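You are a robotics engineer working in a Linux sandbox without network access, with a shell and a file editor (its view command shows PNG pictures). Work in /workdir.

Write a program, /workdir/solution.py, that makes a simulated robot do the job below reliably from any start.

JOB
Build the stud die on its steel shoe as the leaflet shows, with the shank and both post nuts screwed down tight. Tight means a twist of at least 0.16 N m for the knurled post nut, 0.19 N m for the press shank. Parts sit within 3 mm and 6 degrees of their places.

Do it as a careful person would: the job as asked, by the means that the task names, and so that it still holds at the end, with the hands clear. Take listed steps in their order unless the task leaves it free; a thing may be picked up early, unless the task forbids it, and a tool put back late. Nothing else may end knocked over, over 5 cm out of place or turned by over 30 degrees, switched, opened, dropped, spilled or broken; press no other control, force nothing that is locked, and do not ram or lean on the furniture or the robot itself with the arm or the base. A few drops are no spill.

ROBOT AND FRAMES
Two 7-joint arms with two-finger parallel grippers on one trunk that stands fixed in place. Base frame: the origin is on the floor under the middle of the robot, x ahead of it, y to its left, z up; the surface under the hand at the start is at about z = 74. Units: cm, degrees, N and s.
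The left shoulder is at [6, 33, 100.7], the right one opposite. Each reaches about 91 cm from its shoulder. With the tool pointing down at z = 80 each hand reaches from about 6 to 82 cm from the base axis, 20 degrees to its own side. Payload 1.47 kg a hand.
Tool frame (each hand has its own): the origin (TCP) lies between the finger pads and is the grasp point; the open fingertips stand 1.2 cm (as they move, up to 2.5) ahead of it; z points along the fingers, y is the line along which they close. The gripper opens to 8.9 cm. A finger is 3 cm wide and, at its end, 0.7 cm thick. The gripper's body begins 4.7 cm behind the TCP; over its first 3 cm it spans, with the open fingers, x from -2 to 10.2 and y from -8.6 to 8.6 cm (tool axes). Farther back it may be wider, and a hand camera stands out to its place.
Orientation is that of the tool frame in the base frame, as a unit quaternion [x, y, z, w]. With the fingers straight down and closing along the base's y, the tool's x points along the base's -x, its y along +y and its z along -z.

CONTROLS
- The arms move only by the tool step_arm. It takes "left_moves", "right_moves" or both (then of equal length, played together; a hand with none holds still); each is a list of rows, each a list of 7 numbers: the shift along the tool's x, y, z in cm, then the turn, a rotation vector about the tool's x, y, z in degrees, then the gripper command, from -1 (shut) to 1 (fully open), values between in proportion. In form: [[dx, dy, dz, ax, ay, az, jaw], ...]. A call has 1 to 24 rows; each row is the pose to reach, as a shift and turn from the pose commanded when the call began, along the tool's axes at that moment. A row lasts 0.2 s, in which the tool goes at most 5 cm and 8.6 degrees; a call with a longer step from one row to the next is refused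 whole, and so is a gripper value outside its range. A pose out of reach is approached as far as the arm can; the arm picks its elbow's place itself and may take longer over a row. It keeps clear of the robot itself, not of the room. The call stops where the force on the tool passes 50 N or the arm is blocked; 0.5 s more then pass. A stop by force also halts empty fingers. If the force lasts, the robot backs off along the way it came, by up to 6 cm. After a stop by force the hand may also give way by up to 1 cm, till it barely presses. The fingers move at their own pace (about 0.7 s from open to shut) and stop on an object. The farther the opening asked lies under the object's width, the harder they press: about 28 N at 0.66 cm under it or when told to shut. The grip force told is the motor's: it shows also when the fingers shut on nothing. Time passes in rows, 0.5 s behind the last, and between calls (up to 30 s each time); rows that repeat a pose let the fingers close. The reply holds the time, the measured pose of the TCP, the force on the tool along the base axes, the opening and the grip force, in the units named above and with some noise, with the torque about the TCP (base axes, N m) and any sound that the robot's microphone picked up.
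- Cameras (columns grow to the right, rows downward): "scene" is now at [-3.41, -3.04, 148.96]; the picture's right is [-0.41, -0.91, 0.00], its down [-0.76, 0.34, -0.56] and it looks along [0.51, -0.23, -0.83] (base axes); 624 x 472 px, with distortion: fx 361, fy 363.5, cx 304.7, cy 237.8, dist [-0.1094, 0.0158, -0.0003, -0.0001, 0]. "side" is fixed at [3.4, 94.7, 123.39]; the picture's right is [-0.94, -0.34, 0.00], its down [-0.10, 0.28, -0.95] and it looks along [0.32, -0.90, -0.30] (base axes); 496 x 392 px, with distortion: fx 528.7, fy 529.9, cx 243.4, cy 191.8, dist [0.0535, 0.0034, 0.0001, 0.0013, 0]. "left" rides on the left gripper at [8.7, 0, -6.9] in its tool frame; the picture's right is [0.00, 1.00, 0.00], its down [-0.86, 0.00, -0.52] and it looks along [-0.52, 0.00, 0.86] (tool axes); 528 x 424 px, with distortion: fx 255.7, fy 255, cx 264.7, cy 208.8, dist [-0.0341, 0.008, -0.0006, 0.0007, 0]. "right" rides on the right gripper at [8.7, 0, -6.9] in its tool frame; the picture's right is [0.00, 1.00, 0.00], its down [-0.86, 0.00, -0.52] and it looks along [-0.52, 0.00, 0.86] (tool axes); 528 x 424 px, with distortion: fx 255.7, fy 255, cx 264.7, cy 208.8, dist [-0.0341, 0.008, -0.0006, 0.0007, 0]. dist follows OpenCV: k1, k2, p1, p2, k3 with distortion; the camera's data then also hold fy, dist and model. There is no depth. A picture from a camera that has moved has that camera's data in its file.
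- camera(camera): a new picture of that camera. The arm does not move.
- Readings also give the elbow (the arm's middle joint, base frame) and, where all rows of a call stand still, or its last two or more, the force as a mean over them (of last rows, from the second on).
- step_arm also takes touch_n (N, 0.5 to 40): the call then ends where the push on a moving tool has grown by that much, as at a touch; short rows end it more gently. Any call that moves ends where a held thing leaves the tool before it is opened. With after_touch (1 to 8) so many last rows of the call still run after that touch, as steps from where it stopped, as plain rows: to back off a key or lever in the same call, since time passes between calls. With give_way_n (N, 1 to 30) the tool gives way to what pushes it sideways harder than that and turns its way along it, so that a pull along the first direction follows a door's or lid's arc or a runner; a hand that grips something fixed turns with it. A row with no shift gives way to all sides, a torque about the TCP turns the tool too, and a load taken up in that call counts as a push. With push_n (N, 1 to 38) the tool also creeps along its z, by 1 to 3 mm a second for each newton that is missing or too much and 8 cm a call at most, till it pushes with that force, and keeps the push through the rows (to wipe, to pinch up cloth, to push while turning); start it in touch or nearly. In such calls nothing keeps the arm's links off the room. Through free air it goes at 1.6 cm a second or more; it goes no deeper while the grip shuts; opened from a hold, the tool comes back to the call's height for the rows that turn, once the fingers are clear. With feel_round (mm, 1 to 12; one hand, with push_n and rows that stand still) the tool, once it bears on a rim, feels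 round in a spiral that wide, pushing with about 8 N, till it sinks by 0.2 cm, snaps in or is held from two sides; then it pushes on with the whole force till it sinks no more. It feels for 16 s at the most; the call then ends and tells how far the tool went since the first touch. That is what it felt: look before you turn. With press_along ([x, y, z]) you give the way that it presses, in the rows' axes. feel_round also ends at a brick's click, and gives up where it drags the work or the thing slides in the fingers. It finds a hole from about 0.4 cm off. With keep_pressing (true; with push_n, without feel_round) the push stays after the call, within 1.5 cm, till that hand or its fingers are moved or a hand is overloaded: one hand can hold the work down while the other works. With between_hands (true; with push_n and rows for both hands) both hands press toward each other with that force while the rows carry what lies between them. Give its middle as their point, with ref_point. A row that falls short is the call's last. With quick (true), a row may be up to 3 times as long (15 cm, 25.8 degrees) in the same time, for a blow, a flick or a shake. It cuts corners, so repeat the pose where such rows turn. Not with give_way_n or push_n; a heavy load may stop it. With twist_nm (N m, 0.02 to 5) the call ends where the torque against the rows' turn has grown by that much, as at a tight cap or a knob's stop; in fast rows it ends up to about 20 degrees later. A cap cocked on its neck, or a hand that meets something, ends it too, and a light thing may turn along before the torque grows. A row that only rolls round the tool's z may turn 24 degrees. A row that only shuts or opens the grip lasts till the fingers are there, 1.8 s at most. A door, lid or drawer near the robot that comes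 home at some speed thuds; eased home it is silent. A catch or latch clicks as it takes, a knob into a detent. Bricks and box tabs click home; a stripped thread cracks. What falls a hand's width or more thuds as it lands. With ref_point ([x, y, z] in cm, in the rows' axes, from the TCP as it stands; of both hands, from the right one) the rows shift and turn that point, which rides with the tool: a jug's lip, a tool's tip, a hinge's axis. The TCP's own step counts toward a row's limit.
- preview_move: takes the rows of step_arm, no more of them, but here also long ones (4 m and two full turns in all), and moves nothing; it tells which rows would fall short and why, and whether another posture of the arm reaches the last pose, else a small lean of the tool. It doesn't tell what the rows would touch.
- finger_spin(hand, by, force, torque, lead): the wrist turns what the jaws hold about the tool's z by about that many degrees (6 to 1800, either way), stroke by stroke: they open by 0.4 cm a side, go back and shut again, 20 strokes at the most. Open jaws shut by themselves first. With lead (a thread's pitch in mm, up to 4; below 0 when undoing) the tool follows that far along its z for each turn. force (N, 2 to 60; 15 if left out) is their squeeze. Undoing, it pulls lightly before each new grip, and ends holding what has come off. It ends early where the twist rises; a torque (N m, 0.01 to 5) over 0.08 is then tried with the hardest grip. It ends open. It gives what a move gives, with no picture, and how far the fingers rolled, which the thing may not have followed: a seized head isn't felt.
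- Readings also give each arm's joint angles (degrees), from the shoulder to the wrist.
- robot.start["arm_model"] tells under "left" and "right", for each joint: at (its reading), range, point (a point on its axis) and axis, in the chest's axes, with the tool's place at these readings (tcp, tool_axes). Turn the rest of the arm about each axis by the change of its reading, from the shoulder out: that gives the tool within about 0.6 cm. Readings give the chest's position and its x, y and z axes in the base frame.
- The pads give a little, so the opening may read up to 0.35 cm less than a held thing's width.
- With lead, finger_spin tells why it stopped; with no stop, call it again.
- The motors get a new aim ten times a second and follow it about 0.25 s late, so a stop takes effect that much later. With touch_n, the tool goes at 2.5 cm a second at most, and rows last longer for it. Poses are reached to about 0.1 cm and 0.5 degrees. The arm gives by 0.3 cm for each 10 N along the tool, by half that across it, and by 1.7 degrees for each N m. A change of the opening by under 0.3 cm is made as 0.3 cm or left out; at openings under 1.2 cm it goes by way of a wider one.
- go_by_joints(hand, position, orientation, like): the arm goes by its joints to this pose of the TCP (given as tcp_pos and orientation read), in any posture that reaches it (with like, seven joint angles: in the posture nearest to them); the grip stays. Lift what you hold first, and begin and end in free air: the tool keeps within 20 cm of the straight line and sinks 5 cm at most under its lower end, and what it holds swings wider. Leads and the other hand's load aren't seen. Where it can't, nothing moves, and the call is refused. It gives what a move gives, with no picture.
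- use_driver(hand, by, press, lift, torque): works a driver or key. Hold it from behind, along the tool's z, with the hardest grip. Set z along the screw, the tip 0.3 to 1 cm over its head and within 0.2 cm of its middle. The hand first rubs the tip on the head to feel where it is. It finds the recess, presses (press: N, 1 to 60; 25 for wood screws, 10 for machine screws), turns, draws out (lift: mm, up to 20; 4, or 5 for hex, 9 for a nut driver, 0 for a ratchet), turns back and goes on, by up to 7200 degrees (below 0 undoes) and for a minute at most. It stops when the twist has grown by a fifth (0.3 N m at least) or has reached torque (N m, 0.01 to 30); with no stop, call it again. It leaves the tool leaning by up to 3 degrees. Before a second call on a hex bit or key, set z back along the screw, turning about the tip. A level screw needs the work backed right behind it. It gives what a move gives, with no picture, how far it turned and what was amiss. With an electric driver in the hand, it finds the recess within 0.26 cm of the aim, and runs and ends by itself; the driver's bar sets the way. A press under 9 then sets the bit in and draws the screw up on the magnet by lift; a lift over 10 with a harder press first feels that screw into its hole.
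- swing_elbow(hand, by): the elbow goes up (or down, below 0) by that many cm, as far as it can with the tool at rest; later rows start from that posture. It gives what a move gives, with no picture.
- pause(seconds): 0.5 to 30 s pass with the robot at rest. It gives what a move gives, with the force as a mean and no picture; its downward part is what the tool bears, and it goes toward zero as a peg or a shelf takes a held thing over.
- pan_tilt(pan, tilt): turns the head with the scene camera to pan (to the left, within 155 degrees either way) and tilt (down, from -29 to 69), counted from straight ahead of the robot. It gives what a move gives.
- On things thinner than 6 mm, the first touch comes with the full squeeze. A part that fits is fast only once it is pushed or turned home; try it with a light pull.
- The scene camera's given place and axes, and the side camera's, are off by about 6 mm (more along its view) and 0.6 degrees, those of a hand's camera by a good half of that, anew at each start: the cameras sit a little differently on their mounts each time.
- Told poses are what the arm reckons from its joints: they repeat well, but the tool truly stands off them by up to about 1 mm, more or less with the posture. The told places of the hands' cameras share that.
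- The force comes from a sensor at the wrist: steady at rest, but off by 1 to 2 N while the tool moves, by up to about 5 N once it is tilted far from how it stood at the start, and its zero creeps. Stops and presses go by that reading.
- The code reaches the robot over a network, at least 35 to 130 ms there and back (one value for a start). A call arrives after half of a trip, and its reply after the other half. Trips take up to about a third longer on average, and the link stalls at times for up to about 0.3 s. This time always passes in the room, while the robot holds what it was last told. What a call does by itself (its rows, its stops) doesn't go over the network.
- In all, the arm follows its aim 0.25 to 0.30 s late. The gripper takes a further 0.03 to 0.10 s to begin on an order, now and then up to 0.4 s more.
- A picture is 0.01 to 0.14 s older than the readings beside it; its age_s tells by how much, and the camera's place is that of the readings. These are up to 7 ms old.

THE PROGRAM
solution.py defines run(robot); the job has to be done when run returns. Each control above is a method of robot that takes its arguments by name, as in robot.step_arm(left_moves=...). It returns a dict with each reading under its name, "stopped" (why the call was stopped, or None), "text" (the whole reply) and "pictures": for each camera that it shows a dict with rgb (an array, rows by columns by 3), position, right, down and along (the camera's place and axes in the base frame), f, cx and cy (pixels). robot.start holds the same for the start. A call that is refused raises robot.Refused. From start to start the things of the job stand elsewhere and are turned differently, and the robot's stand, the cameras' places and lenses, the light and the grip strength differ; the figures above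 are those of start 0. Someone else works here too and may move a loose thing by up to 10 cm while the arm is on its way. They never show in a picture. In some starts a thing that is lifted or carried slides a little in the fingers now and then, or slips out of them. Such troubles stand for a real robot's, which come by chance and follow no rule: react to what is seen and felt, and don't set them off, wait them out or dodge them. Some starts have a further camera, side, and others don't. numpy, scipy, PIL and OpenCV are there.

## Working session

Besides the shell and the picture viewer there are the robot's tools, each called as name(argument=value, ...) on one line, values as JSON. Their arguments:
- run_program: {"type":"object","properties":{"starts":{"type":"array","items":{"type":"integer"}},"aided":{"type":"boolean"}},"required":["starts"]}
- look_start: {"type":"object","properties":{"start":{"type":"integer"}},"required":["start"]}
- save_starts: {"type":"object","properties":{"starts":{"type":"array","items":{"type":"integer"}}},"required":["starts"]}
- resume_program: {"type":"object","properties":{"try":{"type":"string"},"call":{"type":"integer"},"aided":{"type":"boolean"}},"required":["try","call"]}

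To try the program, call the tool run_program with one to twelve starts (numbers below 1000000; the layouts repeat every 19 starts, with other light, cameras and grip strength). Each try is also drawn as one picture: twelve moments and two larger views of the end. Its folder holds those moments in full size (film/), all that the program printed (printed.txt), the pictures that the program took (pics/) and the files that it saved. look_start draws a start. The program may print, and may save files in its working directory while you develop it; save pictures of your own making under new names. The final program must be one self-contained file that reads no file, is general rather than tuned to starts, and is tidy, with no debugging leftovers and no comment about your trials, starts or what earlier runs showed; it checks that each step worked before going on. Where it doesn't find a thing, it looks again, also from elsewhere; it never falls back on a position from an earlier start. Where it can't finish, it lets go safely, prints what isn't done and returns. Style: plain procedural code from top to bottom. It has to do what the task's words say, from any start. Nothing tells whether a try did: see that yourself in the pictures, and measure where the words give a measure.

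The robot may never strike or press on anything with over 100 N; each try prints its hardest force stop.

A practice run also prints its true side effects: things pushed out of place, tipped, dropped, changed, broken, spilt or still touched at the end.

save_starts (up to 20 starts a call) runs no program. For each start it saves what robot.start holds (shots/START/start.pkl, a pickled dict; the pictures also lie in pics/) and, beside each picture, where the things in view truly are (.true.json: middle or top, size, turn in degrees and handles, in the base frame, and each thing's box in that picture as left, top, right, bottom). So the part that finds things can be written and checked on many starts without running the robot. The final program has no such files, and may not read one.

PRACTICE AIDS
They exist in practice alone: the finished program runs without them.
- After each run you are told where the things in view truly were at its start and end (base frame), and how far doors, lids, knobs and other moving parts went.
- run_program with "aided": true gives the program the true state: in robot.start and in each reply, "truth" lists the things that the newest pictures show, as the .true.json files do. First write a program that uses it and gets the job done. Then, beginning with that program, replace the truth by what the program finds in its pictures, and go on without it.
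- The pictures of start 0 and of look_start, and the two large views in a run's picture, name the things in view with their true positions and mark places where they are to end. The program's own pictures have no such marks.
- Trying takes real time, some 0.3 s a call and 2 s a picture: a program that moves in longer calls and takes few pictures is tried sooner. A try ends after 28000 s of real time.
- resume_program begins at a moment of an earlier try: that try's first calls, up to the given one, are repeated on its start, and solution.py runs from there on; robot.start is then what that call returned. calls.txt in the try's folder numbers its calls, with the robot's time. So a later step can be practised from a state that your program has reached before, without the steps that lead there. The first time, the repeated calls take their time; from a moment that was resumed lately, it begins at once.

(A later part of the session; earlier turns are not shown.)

run_program(starts=[39,40,41,42,43,44,45,46,47,48,52,53])

```text
start 39: the program ran to its end; ended at 1495 s after 553 calls; force stops 0; side effects: none; picture: runs/019_start39/film.png
truly, at the start (base frame, cm): bronze pilot middle [63.1, 15.2, 75.6], turned -65.0 degrees; nest pin middle [52.0, 17.0, 76.0], turned -90.0 degrees; nest pin middle [52.0, 13.0, 76.0], turned -90.0 degrees; nest pin middle [52.0, 9.0, 76.0], turned -90.0 degrees; nest pin middle [52.0, 5.0, 76.0], turned -90.0 degrees; punch plate middle [35.4, -20.5, 76.1], turned -85.0 degrees; keeper plate middle [47.4, -48.3, 74.5], turned -21.0 degrees; anvil middle [41.8, 1.2, 75.3], turned -174.0 degrees; stop collar middle [51.7, -3.3, 75.3], turned 128.0 degrees; die spring middle [62.3, -26.7, 76.2], turned -145.0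 degrees; punch middle [56.0, 17.0, 76.7], turned -90.0 degrees; headed dowel middle [56.0, 9.0, 76.4], turned -90.0 degrees; anvil middle [60.9, -8.7, 75.3], turned -68.0 degrees; stop collar middle [37.1, 15.4, 75.3], turned -129.0 degrees; die spring middle [40.9, -37.7, 76.2], turned -34.0 degrees; punch middle [56.0, 13.0, 76.7], turned -90.0 degrees
truly, at the end (base frame, cm): bronze pilot middle [50.0, -20.0, 76.9], turned -105.0 degrees; nest pin middle [53.1, -23.8, 77.0], turned -96.0 degrees; nest pin middle [46.9, -23.8, 77.0], turned -120.0 degrees; nest pin middle [53.1, -16.2, 77.0], turned 50.0 degrees; nest pin middle [46.9, -16.2, 77.0], turned -70.0 degrees; punch plate middle [50.0, -20.0, 85.6], turned -90.0 degrees; keeper plate middle [50.0, -20.0, 86.3], turned 90.0 degrees; anvil middle [50.0, -15.4, 76.6], turned -155.0 degrees; stop collar middle [50.0, -28.8, 77.8], turned 71.0 degrees; die spring middle [50.0, -28.8, 81.2], turned -143.0 degrees; punch middle [50.0, -24.6, 83.3], turned -37.0 degrees; headed dowel middle [50.0, -17.5, 85.9], turned -100.0 degrees; anvil middle [50.0, -24.6, 76.6], turned -149.0 degrees; stop collar middle [50.0, -11.2, 77.8], turned -152.0 degrees; die spring middle [50.0, -11.2, 81.2], turned 5.0 degrees; punch middle [50.0, -15.4, 83.3], turned -110.0 degrees
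the punch plate does not go home; looking again / DONE

start 40: the program ran to its end; ended at 81 s after 44 calls; force stops 0; side effects: none; picture: runs/019_start40/film.png
truly, at the start (base frame, cm): bronze pilot middle [40.8, -16.3, 75.6], turned 68.0 degrees; nest pin middle [57.0, 7.0, 76.0], turned -90.0 degrees; nest pin middle [57.0, 3.0, 76.0], turned -90.0 degrees; nest pin middle [57.0, -1.0, 76.0], turned -90.0 degrees; nest pin middle [57.0, -5.0, 76.0], turned -90.0 degrees; punch plate middle [42.2, -37.2, 76.1], turned -83.0 degrees; keeper plate middle [57.8, -72.7, 74.5], turned -7.0 degrees; anvil middle [48.4, 0.1, 75.3], turned -110.0 degrees; stop collar middle [68.2, -7.2, 75.3], turned 10.0 degrees; die spring middle [58.2, -49.5, 76.2], turned -81.0 degrees; punch middle [61.0, 7.0, 76.7], turned -90.0 degrees; headed dowel middle [61.0, -1.0, 76.4], turned -90.0 degrees; anvil middle [65.3, 13.4, 75.3], turned -77.0 degrees; stop collar middle [41.1, -1.0, 75.3], turned -115.0 degrees; die spring middle [35.3, -55.9, 76.2], turned -133.0 degrees; punch middle [61.0, 3.0, 76.7], turned -90.0 degrees
truly, at the end (base frame, cm): bronze pilot middle [40.8, -16.3, 75.6], turned 68.0 degrees; nest pin middle [57.0, 7.0, 76.0], turned -90.0 degrees; nest pin middle [57.0, 3.0, 76.0], turned -90.0 degrees; nest pin middle [57.0, -1.0, 76.0], turned -90.0 degrees; nest pin middle [57.0, -5.0, 76.0], turned -90.0 degrees; punch plate middle [42.2, -37.2, 76.1], turned -83.0 degrees; keeper plate middle [57.8, -72.7, 74.5], turned -7.0 degrees; anvil middle [48.4, 0.1, 75.3], turned -110.0 degrees; stop collar middle [68.2, -7.2, 75.3], turned 10.0 degrees; die spring middle [58.2, -49.5, 76.2], turned -81.0 degrees; punch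 middle [61.0, 7.0, 76.7], turned -90.0 degrees; headed dowel middle [61.0, -1.0, 76.4], turned -90.0 degrees; anvil middle [65.3, 13.4, 75.3], turned -77.0 degrees; stop collar middle [41.1, -1.0, 75.3], turned -115.0 degrees; die spring middle [35.3, -55.9, 76.2], turned -133.0 degrees; punch middle [61.0, 3.0, 76.7], turned -90.0 degrees
die.Trouble: the left camera could not be calibrated

start 41: the program ran to its end; ended at 1440 s after 535 calls; force stops 0; side effects: none; picture: runs/019_start41/film.png
truly, at the start (base frame, cm): bronze pilot middle [43.1, 22.7, 75.6], turned 148.0 degrees; nest pin middle [57.0, 17.0, 76.0], turned -90.0 degrees; nest pin middle [57.0, 13.0, 76.0], turned -90.0 degrees; nest pin middle [57.0, 9.0, 76.0], turned -90.0 degrees; nest pin middle [57.0, 5.0, 76.0], turned -90.0 degrees; punch plate middle [41.4, -10.6, 76.1], turned -78.0 degrees; keeper plate middle [44.9, -64.5, 74.5], turned -95.0 degrees; anvil middle [67.7, 22.0, 75.3], turned -156.0 degrees; stop collar middle [73.6, 12.4, 75.3], turned 71.0 degrees; die spring middle [44.9, -43.4, 76.2], turned 85.0 degrees; punch middle [61.0, 17.0, 76.7], turned -90.0 degrees; headed dowel middle [61.0, 9.0, 76.4], turned -90.0 degrees; anvil middle [75.0, 4.6, 75.3], turned -11.0 degrees; stop collar middle [62.5, -10.4, 75.3], turned -42.0 degrees; die spring middle [38.9, -47.1, 76.2], turned 159.0 degrees; punch middle [61.0, 13.0, 76.7], turned -90.0 degrees
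truly, at the end (base frame, cm): bronze pilot middle [55.0, -20.0, 76.9], turned 21.0 degrees; nest pin middle [58.1, -23.8, 77.0], turned -160.0 degrees; nest pin middle [51.9, -23.8, 77.0], turned -110.0 degrees; nest pin middle [58.1, -16.2, 77.0], turned 50.0 degrees; nest pin middle [51.9, -16.2, 77.0], turned -80.0 degrees; punch plate middle [55.0, -20.0, 85.6], turned -90.0 degrees; keeper plate middle [55.0, -20.0, 86.3], turned 90.0 degrees; anvil middle [55.0, -15.4, 76.6], turned -86.0 degrees; stop collar middle [55.0, -11.2, 77.8], turned -29.0 degrees; die spring middle [55.0, -28.8, 81.2], turned 110.0 degrees; punch middle [55.0, -24.6, 83.3], turned -38.0 degrees; headed dowel middle [55.0, -17.5, 85.9], turned -91.0 degrees; anvil middle [55.0, -24.6, 76.6], turned -58.0 degrees; stop collar middle [55.0, -28.8, 77.8], turned -33.0 degrees; die spring middle [55.0, -11.2, 81.2], turned -159.0 degrees; punch middle [55.0, -15.4, 83.3], turned -100.0 degrees
the punch plate does not go home; looking again / DONE

start 42: the program ran to its end; ended at 1159 s after 752 calls; force stops 0; side effects: none; picture: runs/019_start42/film.png
truly, at the start (base frame, cm): bronze pilot middle [41.9, 0.9, 75.6], turned 147.0 degrees; nest pin middle [47.0, 22.0, 76.0], turned -90.0 degrees; nest pin middle [47.0, 18.0, 76.0], turned -90.0 degrees; nest pin middle [47.0, 14.0, 76.0], turned -90.0 degrees; nest pin middle [47.0, 10.0, 76.0], turned -90.0 degrees; punch plate middle [31.4, -15.2, 76.1], turned -83.0 degrees; keeper plate middle [56.3, -16.7, 74.5], turned -57.0 degrees; anvil middle [28.0, 13.5, 75.3], turned -151.0 degrees; stop collar middle [42.5, 29.2, 75.3], turned 173.0 degrees; die spring middle [54.0, -28.6, 76.2],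 turned 29.0 degrees; punch middle [51.0, 22.0, 76.7], turned -90.0 degrees; headed dowel middle [51.0, 14.0, 76.4], turned -90.0 degrees; anvil middle [31.1, 2.7, 75.3], turned -48.0 degrees; stop collar middle [33.8, 11.1, 75.3], turned -65.0 degrees; die spring middle [50.4, -52.2, 76.2], turned -113.0 degrees; punch middle [51.0, 18.0, 76.7], turned -90.0 degrees
truly, at the end (base frame, cm): bronze pilot middle [45.0, -15.0, 76.9], turned 127.0 degrees; nest pin middle [41.9, -11.2, 77.0], turned -60.0 degrees; nest pin middle [48.1, -18.8, 77.0], turned -80.0 degrees; nest pin middle [41.9, -18.8, 77.0], turned -150.0 degrees; nest pin middle [48.1, -11.2, 77.0], turned 50.0 degrees; punch plate middle [45.0, -15.0, 85.6], turned -90.0 degrees; keeper plate middle [56.3, -16.7, 74.5], turned -57.0 degrees; anvil middle [45.0, -10.4, 76.6], turned -154.0 degrees; stop collar middle [45.0, -23.8, 77.8], turned 114.0 degrees; die spring middle [45.0, -23.7, 81.2], turned 28.0 degrees; punch middle [47.7, -7.5, 77.4], turned -160.0 degrees; headed dowel middle [51.0, 14.0, 76.4], turned -90.0 degrees; anvil middle [45.0, -19.6, 76.6], turned -158.0 degrees; stop collar middle [45.0, -6.2, 77.8], turned -94.0 degrees; die spring middle [45.0, -6.2, 81.2], turned -63.0 degrees; punch middle [45.0, -10.4, 83.3], turned -100.0 degrees
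the punch does not go home; looking again / no punch was found; looking again / no punch was found; looking again / no punch was found; looking again / no punch was found; looking again / no punch was found; looking again / no punch was found; looking again / no punch was found; looking again / die.Trouble: the punch could not be fitted

start 43: the program ran to its end; ended at 1305 s after 414 calls; force stops 0; side effects: none; picture: runs/019_start43/film.png
truly, at the start (base frame, cm): bronze pilot middle [41.0, -0.7, 75.6], turned -90.0 degrees; nest pin middle [57.0, 22.0, 76.0], turned -90.0 degrees; nest pin middle [57.0, 18.0, 76.0], turned -90.0 degrees; nest pin middle [57.0, 14.0, 76.0], turned -90.0 degrees; nest pin middle [57.0, 10.0, 76.0], turned -90.0 degrees; punch plate middle [43.7, -19.8, 76.1], turned -91.0 degrees; keeper plate middle [46.2, -55.6, 74.5], turned 69.0 degrees; anvil middle [60.3, 2.2, 75.3], turned -161.0 degrees; stop collar middle [52.8, 3.5, 75.3], turned -154.0 degrees; die spring middle [47.7, -40.7, 76.2], turned 106.0 degrees; punch middle [61.0, 22.0, 76.7], turned -90.0 degrees; headed dowel middle [61.0, 14.0, 76.4], turned -90.0 degrees; anvil middle [65.4, -11.5, 75.3], turned -75.0 degrees; stop collar middle [80.3, 16.5, 75.3], turned 78.0 degrees; die spring middle [57.1, -47.8, 76.2], turned 115.0 degrees; punch middle [61.0, 18.0, 76.7], turned -90.0 degrees
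truly, at the end (base frame, cm): bronze pilot middle [55.0, -15.0, 76.9], turned -70.0 degrees; nest pin middle [58.1, -18.8, 77.0], turned -160.0 degrees; nest pin middle [51.9, -18.7, 77.0], turned -120.0 degrees; nest pin middle [58.1, -11.2, 77.0], turned 50.0 degrees; nest pin middle [51.9, -11.2, 77.0], turned -70.0 degrees; punch plate middle [55.0, -15.0, 85.6], turned -90.0 degrees; keeper plate middle [55.0, -15.0, 86.3], turned -90.0 degrees; anvil middle [55.0, -19.6, 76.6], turned 168.0 degrees; stop collar middle [55.0, -6.2, 77.8], turned -164.0 degrees; die spring middle [55.0, -6.2, 81.2], turned 145.0 degrees; punch middle [55.0, -19.6, 83.3], turned -158.0 degrees; headed dowel middle [55.0, -17.5, 85.9], turned -31.0 degrees; anvil middle [55.0, -10.3, 76.6], turned -35.0 degrees; stop collar middle [55.0, -23.8, 77.8], turned -58.0 degrees; die spring middle [55.0, -23.8, 81.2], turned 146.0 degrees; punch middle [55.0, -10.4, 83.3], turned -70.0 degrees
the anvil is not in the fingers; looking again / DONE

start 44: the program ran to its end; ended at 504 s after 317 calls; force stops 0; side effects: none; picture: runs/019_start44/film.png
truly, at the start (base frame, cm): bronze pilot middle [64.1, -17.4, 75.6], turned 65.0 degrees; nest pin middle [57.0, 12.0, 76.0], turned -90.0 degrees; nest pin middle [57.0, 8.0, 76.0], turned -90.0 degrees; nest pin middle [57.0, 4.0, 76.0], turned -90.0 degrees; nest pin middle [57.0, 0.0, 76.0], turned -90.0 degrees; punch plate middle [43.4, -21.9, 76.1], turned -95.0 degrees; keeper plate middle [53.8, -62.7, 74.5], turned -158.0 degrees; anvil middle [55.2, -10.3, 75.3], turned 52.0 degrees; stop collar middle [45.8, 2.6, 75.3], turned -26.0 degrees; die spring middle [70.5, -48.9, 76.2], turned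 -168.0 degrees; punch middle [61.0, 12.0, 76.7], turned -90.0 degrees; headed dowel middle [61.0, 4.0, 76.4], turned -90.0 degrees; anvil middle [70.8, -11.1, 75.3], turned 99.0 degrees; stop collar middle [43.1, 12.1, 75.3], turned 146.0 degrees; die spring middle [66.3, -34.4, 76.2], turned -114.0 degrees; punch middle [61.0, 8.0, 76.7], turned -90.0 degrees
truly, at the end (base frame, cm): bronze pilot middle [64.1, -17.4, 75.6], turned 65.0 degrees; nest pin middle [57.0, 12.0, 76.0], turned -90.0 degrees; nest pin middle [57.0, 8.0, 76.0], turned -90.0 degrees; nest pin middle [57.0, 4.0, 76.0], turned -90.0 degrees; nest pin middle [57.0, 0.0, 76.0], turned -90.0 degrees; punch plate middle [43.4, -21.9, 76.1], turned -95.0 degrees; keeper plate middle [53.8, -62.7, 74.5], turned -158.0 degrees; anvil middle [55.2, -29.7, 77.2], turned 100.0 degrees; stop collar middle [45.8, 2.6, 75.3], turned -26.0 degrees; die spring middle [70.5, -48.9, 76.2], turned -168.0 degrees; punch middle [61.0, 12.0, 76.7], turned -90.0 degrees; headed dowel middle [61.0, 4.0, 76.4], turned -90.0 degrees; anvil middle [55.0, -20.3, 76.6], turned 136.0 degrees; stop collar middle [43.1, 12.1, 75.3], turned 146.0 degrees; die spring middle [66.3, -34.4, 76.2], turned -114.0 degrees; punch middle [61.0, 8.0, 76.7], turned -90.0 degrees
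the anvil is not at its seat; looking again / there is no way to take the anvil; looking again / there is no way to take the anvil; looking again / there is no way to take the anvil; looking again / there is no way to take the anvil; looking again / there is no way to take the anvil; looking again / there is no way to take the anvil; looking again / there is no way to take the anvil; looking again / die.Trouble: the anvil could not be fitted

start 45: the program ran to its end; ended at 539 s after 283 calls; force stops 0; side effects: none; picture: runs/019_start45/film.png
truly, at the start (base frame, cm): bronze pilot middle [40.2, 14.1, 75.6], turned -45.0 degrees; nest pin middle [52.0, 27.0, 76.0], turned -90.0 degrees; nest pin middle [52.0, 23.0, 76.0], turned -90.0 degrees; nest pin middle [52.0, 19.0, 76.0], turned -90.0 degrees; nest pin middle [52.0, 15.0, 76.0], turned -90.0 degrees; punch plate middle [34.9, -7.8, 76.1], turned -86.0 degrees; keeper plate middle [39.0, -34.5, 74.5], turned -13.0 degrees; anvil middle [42.3, 2.9, 75.3], turned 83.0 degrees; stop collar middle [35.3, 35.0, 75.3], turned -153.0 degrees; die spring middle [57.2, 5.3, 76.2], turned -148.0 degrees; punch middle [56.0, 27.0, 76.7], turned -90.0 degrees; headed dowel middle [56.0, 19.0, 76.4], turned -90.0 degrees; anvil middle [47.2, 9.4, 75.3], turned 9.0 degrees; stop collar middle [69.0, 20.0, 75.3], turned -150.0 degrees; die spring middle [56.8, -27.7, 76.2], turned -114.0 degrees; punch middle [56.0, 23.0, 76.7], turned -90.0 degrees
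truly, at the end (base frame, cm): bronze pilot middle [40.2, 14.1, 75.6], turned -45.0 degrees; nest pin middle [52.0, 27.0, 76.0], turned -90.0 degrees; nest pin middle [52.0, 23.0, 76.0], turned -90.0 degrees; nest pin middle [52.0, 19.0, 76.0], turned -90.0 degrees; nest pin middle [52.0, 15.0, 76.0], turned -90.0 degrees; punch plate middle [34.9, -7.8, 76.1], turned -86.0 degrees; keeper plate middle [39.0, -34.5, 74.5], turned -13.0 degrees; anvil middle [50.0, -5.4, 76.6], turned 169.0 degrees; stop collar middle [35.3, 35.0, 75.3], turned -153.0 degrees; die spring middle [57.2, 5.3, 76.2], turned -148.0 degrees; punch middle [56.0, 27.0, 76.7], turned -90.0 degrees; headed dowel middle [56.0, 19.0, 76.4], turned -90.0 degrees; anvil middle [45.0, 11.1, 75.1], turned 51.0 degrees; stop collar middle [69.0, 20.0, 75.3], turned -150.0 degrees; die spring middle [56.8, -27.7, 76.2], turned -114.0 degrees; punch middle [56.0, 23.0, 76.7], turned -90.0 degrees
the right arm was stopped on its way: stopped in row 4 (right hand): the held thing left t / the anvil is not in the fingers; looking again / the anvil is not in the fingers; looking again / the anvil is not in the fingers; looking again / there is no way to take the anvil; looking again / the anvil is not in the fingers; looking again / the anvil is not in the fingers; looking again / the anvil is not in the fingers; looking again / the anvil is not in the fingers; looking again / die.Trouble:

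start 46: the program ran to its end; ended at 1183 s after 387 calls; force stops 0; side effects: none; picture: runs/019_start46/film.png
truly, at the start (base frame, cm): bronze pilot middle [39.3, 0.4, 75.6], turned 106.0 degrees; nest pin middle [47.0, 7.0, 76.0], turned -90.0 degrees; nest pin middle [47.0, 3.0, 76.0], turned -90.0 degrees; nest pin middle [47.0, -1.0, 76.0], turned -90.0 degrees; nest pin middle [47.0, -5.0, 76.0], turned -90.0 degrees; punch plate middle [34.2, -37.6, 76.1], turned -82.0 degrees; keeper plate middle [41.9, -63.5, 74.5], turned 162.0 degrees; anvil middle [29.1, -23.7, 75.3], turned 180.0 degrees; stop collar middle [62.0, -9.5, 75.3], turned -130.0 degrees; die spring middle [61.1, -40.0, 76.2], turned -3.0 degrees; punch middle [51.0, 7.0, 76.7], turned -90.0 degrees; headed dowel middle [51.0, -1.0, 76.4], turned -90.0 degrees; anvil middle [41.0, 9.0, 75.3], turned -119.0 degrees; stop collar middle [33.4, -13.8, 75.3], turned -25.0 degrees; die spring middle [31.0, -52.6, 76.2], turned 53.0 degrees; punch middle [51.0, 3.0, 76.7], turned -90.0 degrees
truly, at the end (base frame, cm): bronze pilot middle [45.0, -30.0, 76.9], turned 126.0 degrees; nest pin middle [48.1, -33.8, 77.0], turned -80.0 degrees; nest pin middle [41.9, -33.8, 77.0], turned -120.0 degrees; nest pin middle [48.1, -26.2, 77.0], turned -110.0 degrees; nest pin middle [41.9, -26.2, 77.0], turned -130.0 degrees; punch plate middle [45.0, -30.0, 85.6], turned 90.0 degrees; keeper plate middle [45.0, -29.9, 86.3], turned -90.0 degrees; anvil middle [45.0, -34.6, 76.6], turned 41.0 degrees; stop collar middle [45.0, -38.8, 77.8], turned -162.0 degrees; die spring middle [45.1, -38.8, 81.2], turned 26.0 degrees; punch middle [45.0, -25.4, 83.3], turned -101.0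 degrees; headed dowel middle [45.0, -27.4, 85.9], turned -91.0 degrees; anvil middle [45.0, -25.4, 76.6], turned -83.0 degrees; stop collar middle [45.0, -21.2, 77.8], turned -36.0 degrees; die spring middle [45.0, -21.3, 81.2], turned 114.0 degrees; punch middle [45.1, -34.6, 83.3], turned 110.0 degrees
DONE

start 47: the program ran to its end; ended at 1379 s after 882 calls; force stops 0; side effects: none; picture: runs/019_start47/film.png
truly, at the start (base frame, cm): bronze pilot middle [57.0, 21.3, 75.6], turned -50.0 degrees; nest pin middle [67.0, 27.0, 76.0], turned -90.0 degrees; nest pin middle [67.0, 23.0, 76.0], turned -90.0 degrees; nest pin middle [67.0, 19.0, 76.0], turned -90.0 degrees; nest pin middle [67.0, 15.0, 76.0], turned -90.0 degrees; punch plate middle [53.3, -12.4, 76.1], turned -104.0 degrees; keeper plate middle [61.5, -38.2, 74.5], turned 174.0 degrees; anvil middle [79.8, 11.7, 75.3], turned 109.0 degrees; stop collar middle [55.7, 7.6, 75.3], turned -38.0 degrees; die spring middle [86.2, -48.1, 76.2], turned 48.0 degrees; punch middle [71.0, 27.0, 76.7], turned -90.0 degrees; headed dowel middle [71.0, 19.0, 76.4], turned -90.0 degrees; anvil middle [63.4, 7.8, 75.3], turned -2.0 degrees; stop collar middle [69.1, 4.7, 75.3], turned 113.0 degrees; die spring middle [49.2, -36.4, 76.2], turned -130.0 degrees; punch middle [71.0, 23.0, 76.7], turned -90.0 degrees
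truly, at the end (base frame, cm): bronze pilot middle [65.0, -10.0, 76.9], turned -40.0 degrees; nest pin middle [68.1, -13.8, 77.0], turned -144.0 degrees; nest pin middle [68.1, -6.2, 77.0], turned 4.0 degrees; nest pin middle [61.9, -13.8, 77.0], turned -90.0 degrees; nest pin middle [61.9, -6.2, 77.0], turned -120.0 degrees; punch plate middle [65.0, -10.0, 85.6], turned -90.0 degrees; keeper plate middle [64.9, -10.0, 86.3], turned -86.0 degrees; anvil middle [65.0, -14.6, 76.6], turned 70.0 degrees; stop collar middle [65.0, -1.2, 77.8], turned -34.0 degrees; die spring middle [65.0, -18.8, 81.2], turned 75.0 degrees; punch middle [65.0, -14.6, 83.3], turned -149.0 degrees; headed dowel middle [63.9, -5.1, 88.9], turned -149.0 degrees; anvil middle [65.0, -5.4, 76.6], turned -12.0 degrees; stop collar middle [65.0, -18.8, 77.8], turned 145.0 degrees; die spring middle [65.0, -1.2, 81.2], turned -101.0 degrees; punch middle [64.9, -5.4, 83.3], turned -90.0 degrees
the headed dowel does not go home; looking again / the headed dowel does not go home; looking again / no headed dowel was found; looking again / no headed dowel was found; looking again / no headed dowel was found; looking again / no headed dowel was found; looking again / no headed dowel was found; looking again / no headed dowel was found; looking again / die.Trouble: the headed dowel could not be fitted

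start 48: the program ran to its end; ended at 1254 s after 410 calls; force stops 0; side effects: none; picture: runs/019_start48/film.png
truly, at the start (base frame, cm): bronze pilot middle [61.4, 22.1, 75.6], turned -79.0 degrees; nest pin middle [52.0, 12.0, 76.0], turned -90.0 degrees; nest pin middle [52.0, 8.0, 76.0], turned -90.0 degrees; nest pin middle [52.0, 4.0, 76.0], turned -90.0 degrees; nest pin middle [52.0, 0.0, 76.0], turned -90.0 degrees; punch plate middle [37.0, -25.7, 76.1], turned -87.0 degrees; keeper plate middle [37.2, -51.0, 74.5], turned -64.0 degrees; anvil middle [44.1, 6.6, 75.3], turned 9.0 degrees; stop collar middle [46.4, -9.0, 75.3], turned 47.0 degrees; die spring middle [56.4, -57.6, 76.2], turned -161.0 degrees; punch middle [56.0, 12.0, 76.7], turned -90.0 degrees; headed dowel middle [56.0, 4.0, 76.4], turned -90.0 degrees; anvil middle [35.8, -8.4, 75.3], turned 53.0 degrees; stop collar middle [57.2, -18.9, 75.3], turned 114.0 degrees; die spring middle [63.1, -35.6, 76.2], turned 18.0 degrees; punch middle [56.0, 8.0, 76.7], turned -90.0 degrees
truly, at the end (base frame, cm): bronze pilot middle [50.0, -25.0, 76.9], turned -89.0 degrees; nest pin middle [46.9, -21.2, 77.0], turned -60.0 degrees; nest pin middle [53.1, -28.8, 77.0], turned -90.0 degrees; nest pin middle [46.9, -28.8, 77.0], turned -130.0 degrees; nest pin middle [53.1, -21.2, 77.0], turned -40.0 degrees; punch plate middle [50.0, -25.0, 85.6], turned -90.0 degrees; keeper plate middle [50.0, -25.0, 86.3], turned 90.0 degrees; anvil middle [50.0, -29.6, 76.6], turned -100.0 degrees; stop collar middle [50.0, -16.2, 77.8], turned -23.0 degrees; die spring middle [50.0, -33.8, 81.2], turned -132.0 degrees; punch middle [50.0, -20.4, 83.3], turned -100.0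 degrees; headed dowel middle [50.0, -22.5, 85.9], turned -89.0 degrees; anvil middle [50.0, -20.4, 76.6], turned 73.0 degrees; stop collar middle [50.0, -33.8, 77.8], turned 106.0 degrees; die spring middle [50.1, -16.2, 81.2], turned 38.0 degrees; punch middle [50.0, -29.6, 83.3], turned -90.0 degrees
DONE

start 52: the program ran to its end; ended at 902 s after 503 calls; force stops 0; side effects: none; picture: runs/019_start52/film.png
truly, at the start (base frame, cm): bronze pilot middle [47.8, -13.0, 75.6], turned -120.0 degrees; nest pin middle [42.0, 12.0, 76.0], turned -90.0 degrees; nest pin middle [42.0, 8.0, 76.0], turned -90.0 degrees; nest pin middle [42.0, 4.0, 76.0], turned -90.0 degrees; nest pin middle [42.0, 0.0, 76.0], turned -90.0 degrees; punch plate middle [29.8, -21.8, 76.1], turned -102.0 degrees; keeper plate middle [51.6, -36.3, 74.5], turned -98.0 degrees; anvil middle [32.4, -2.7, 75.3], turned -114.0 degrees; stop collar middle [41.1, -9.1, 75.3], turned -110.0 degrees; die spring middle [57.6, -53.1, 76.2], turned 118.0 degrees; punch middle [46.0, 12.0, 76.7], turned -90.0 degrees; headed dowel middle [46.0, 4.0, 76.4], turned -90.0 degrees; anvil middle [39.0, 19.1, 75.3], turned -131.0 degrees; stop collar middle [28.8, 11.9, 75.3], turned 138.0 degrees; die spring middle [25.4, -49.1, 76.2], turned -113.0 degrees; punch middle [46.0, 8.0, 76.7], turned -90.0 degrees
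truly, at the end (base frame, cm): bronze pilot middle [40.0, -25.0, 76.9], turned -90.0 degrees; nest pin middle [36.9, -21.2, 77.0], turned -80.0 degrees; nest pin middle [43.1, -28.8, 77.0], turned -80.0 degrees; nest pin middle [36.9, -28.8, 77.0], turned -140.0 degrees; nest pin middle [43.1, -21.2, 77.0], turned 50.0 degrees; punch plate middle [40.0, -25.0, 85.6], turned -90.0 degrees; keeper plate middle [51.6, -36.3, 74.5], turned -98.0 degrees; anvil middle [40.0, -20.4, 76.6], turned -105.0 degrees; stop collar middle [40.0, -33.8, 77.8], turned 170.0 degrees; die spring middle [40.0, -33.8, 81.2], turned 142.0 degrees; punch middle [40.0, -20.4, 83.3], turned -110.0 degrees; headed dowel middle [46.0, 4.0, 76.4], turned -90.0 degrees; anvil middle [40.0, -29.6, 76.6], turned 99.0 degrees; stop collar middle [40.0, -16.2, 77.8], turned 95.0 degrees; die spring middle [40.1, -16.2, 81.2], turned -42.0 degrees; punch middle [32.7, -4.4, 76.4], turned -121.0 degrees
the punch does not go home; looking again / no punch was found; looking again / no punch was found; looking again / no punch was found; looking again / no punch was found; looking again / no punch was found; looking again / no punch was found; looking again / no punch was found; looking again / die.Trouble: the punch could not be fitted

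start 53: the program ran to its end; ended at 1274 s after 419 calls; force stops 0; side effects: none; picture: runs/019_start53/film.png
truly, at the start (base frame, cm): bronze pilot middle [70.7, 17.0, 75.6], turned 32.0 degrees; nest pin middle [52.0, 22.0, 76.0], turned -90.0 degrees; nest pin middle [52.0, 18.0, 76.0], turned -90.0 degrees; nest pin middle [52.0, 14.0, 76.0], turned -90.0 degrees; nest pin middle [52.0, 10.0, 76.0], turned -90.0 degrees; punch plate middle [36.5, -10.6, 76.1], turned -86.0 degrees; keeper plate middle [66.7, -49.0, 74.5], turned 29.0 degrees; anvil middle [52.6, 3.6, 75.3], turned 21.0 degrees; stop collar middle [37.6, 4.8, 75.3], turned 117.0 degrees; die spring middle [58.5, -16.1, 76.2], turned -2.0 degrees; punch middle [56.0, 22.0, 76.7], turned -90.0 degrees; headed dowel middle [56.0, 14.0, 76.4], turned -90.0 degrees; anvil middle [63.2, 16.4, 75.3], turned -132.0 degrees; stop collar middle [57.0, -1.8, 75.3], turned -111.0 degrees; die spring middle [62.5, -23.0, 76.2], turned 96.0 degrees; punch middle [56.0, 18.0, 76.7], turned -90.0 degrees
truly, at the end (base frame, cm): bronze pilot middle [50.0, -15.0, 76.9], turned -17.0 degrees; nest pin middle [53.1, -18.8, 77.0], turned 120.0 degrees; nest pin middle [46.9, -18.8, 77.0], turned -130.0 degrees; nest pin middle [53.1, -11.2, 77.0], turned -40.0 degrees; nest pin middle [46.9, -11.2, 77.0], turned -70.0 degrees; punch plate middle [50.0, -15.0, 85.6], turned -90.0 degrees; keeper plate middle [50.0, -15.0, 86.3], turned 90.0 degrees; anvil middle [50.0, -19.6, 76.6], turned -120.0 degrees; stop collar middle [50.0, -6.2, 77.8], turned 76.0 degrees; die spring middle [50.0, -6.2, 81.2], turned 7.0 degrees; punch middle [49.9, -19.6, 83.3], turned -52.0 degrees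; headed dowel middle [50.0, -12.5, 85.9], turned -80.0 degrees; anvil middle [50.0, -10.4, 76.6], turned -102.0 degrees; stop collar middle [50.0, -23.8, 77.8], turned -134.0 degrees; die spring middle [50.1, -23.8, 81.2], turned 83.0 degrees; punch middle [50.0, -10.4, 83.3], turned -80.0 degrees
the shank is not where it was; looking again / DONE
```

```bash
cd /workdir; ls; wc -l src/*.py die.py
```

```text
__pycache__
ba.py
build.sh
die.py
dv.py
ed.py
fit2.py
lib.py
mont.py
pics
rec.py
rp.py
runs
shots
solution.py
src
start0
t1.py
t10.py
t11.py
t12.py
t13.py
t2.py
t3.py
t4.py
t5.py
t6.py
t7.py
t8.py
t9.py
tmp
   190 src/a_base.py
   201 src/b_see.py
    96 src/c_shapes.py
   209 src/d_survey.py
   505 src/e_handle.py
  1201 die.py
  2402 total
```

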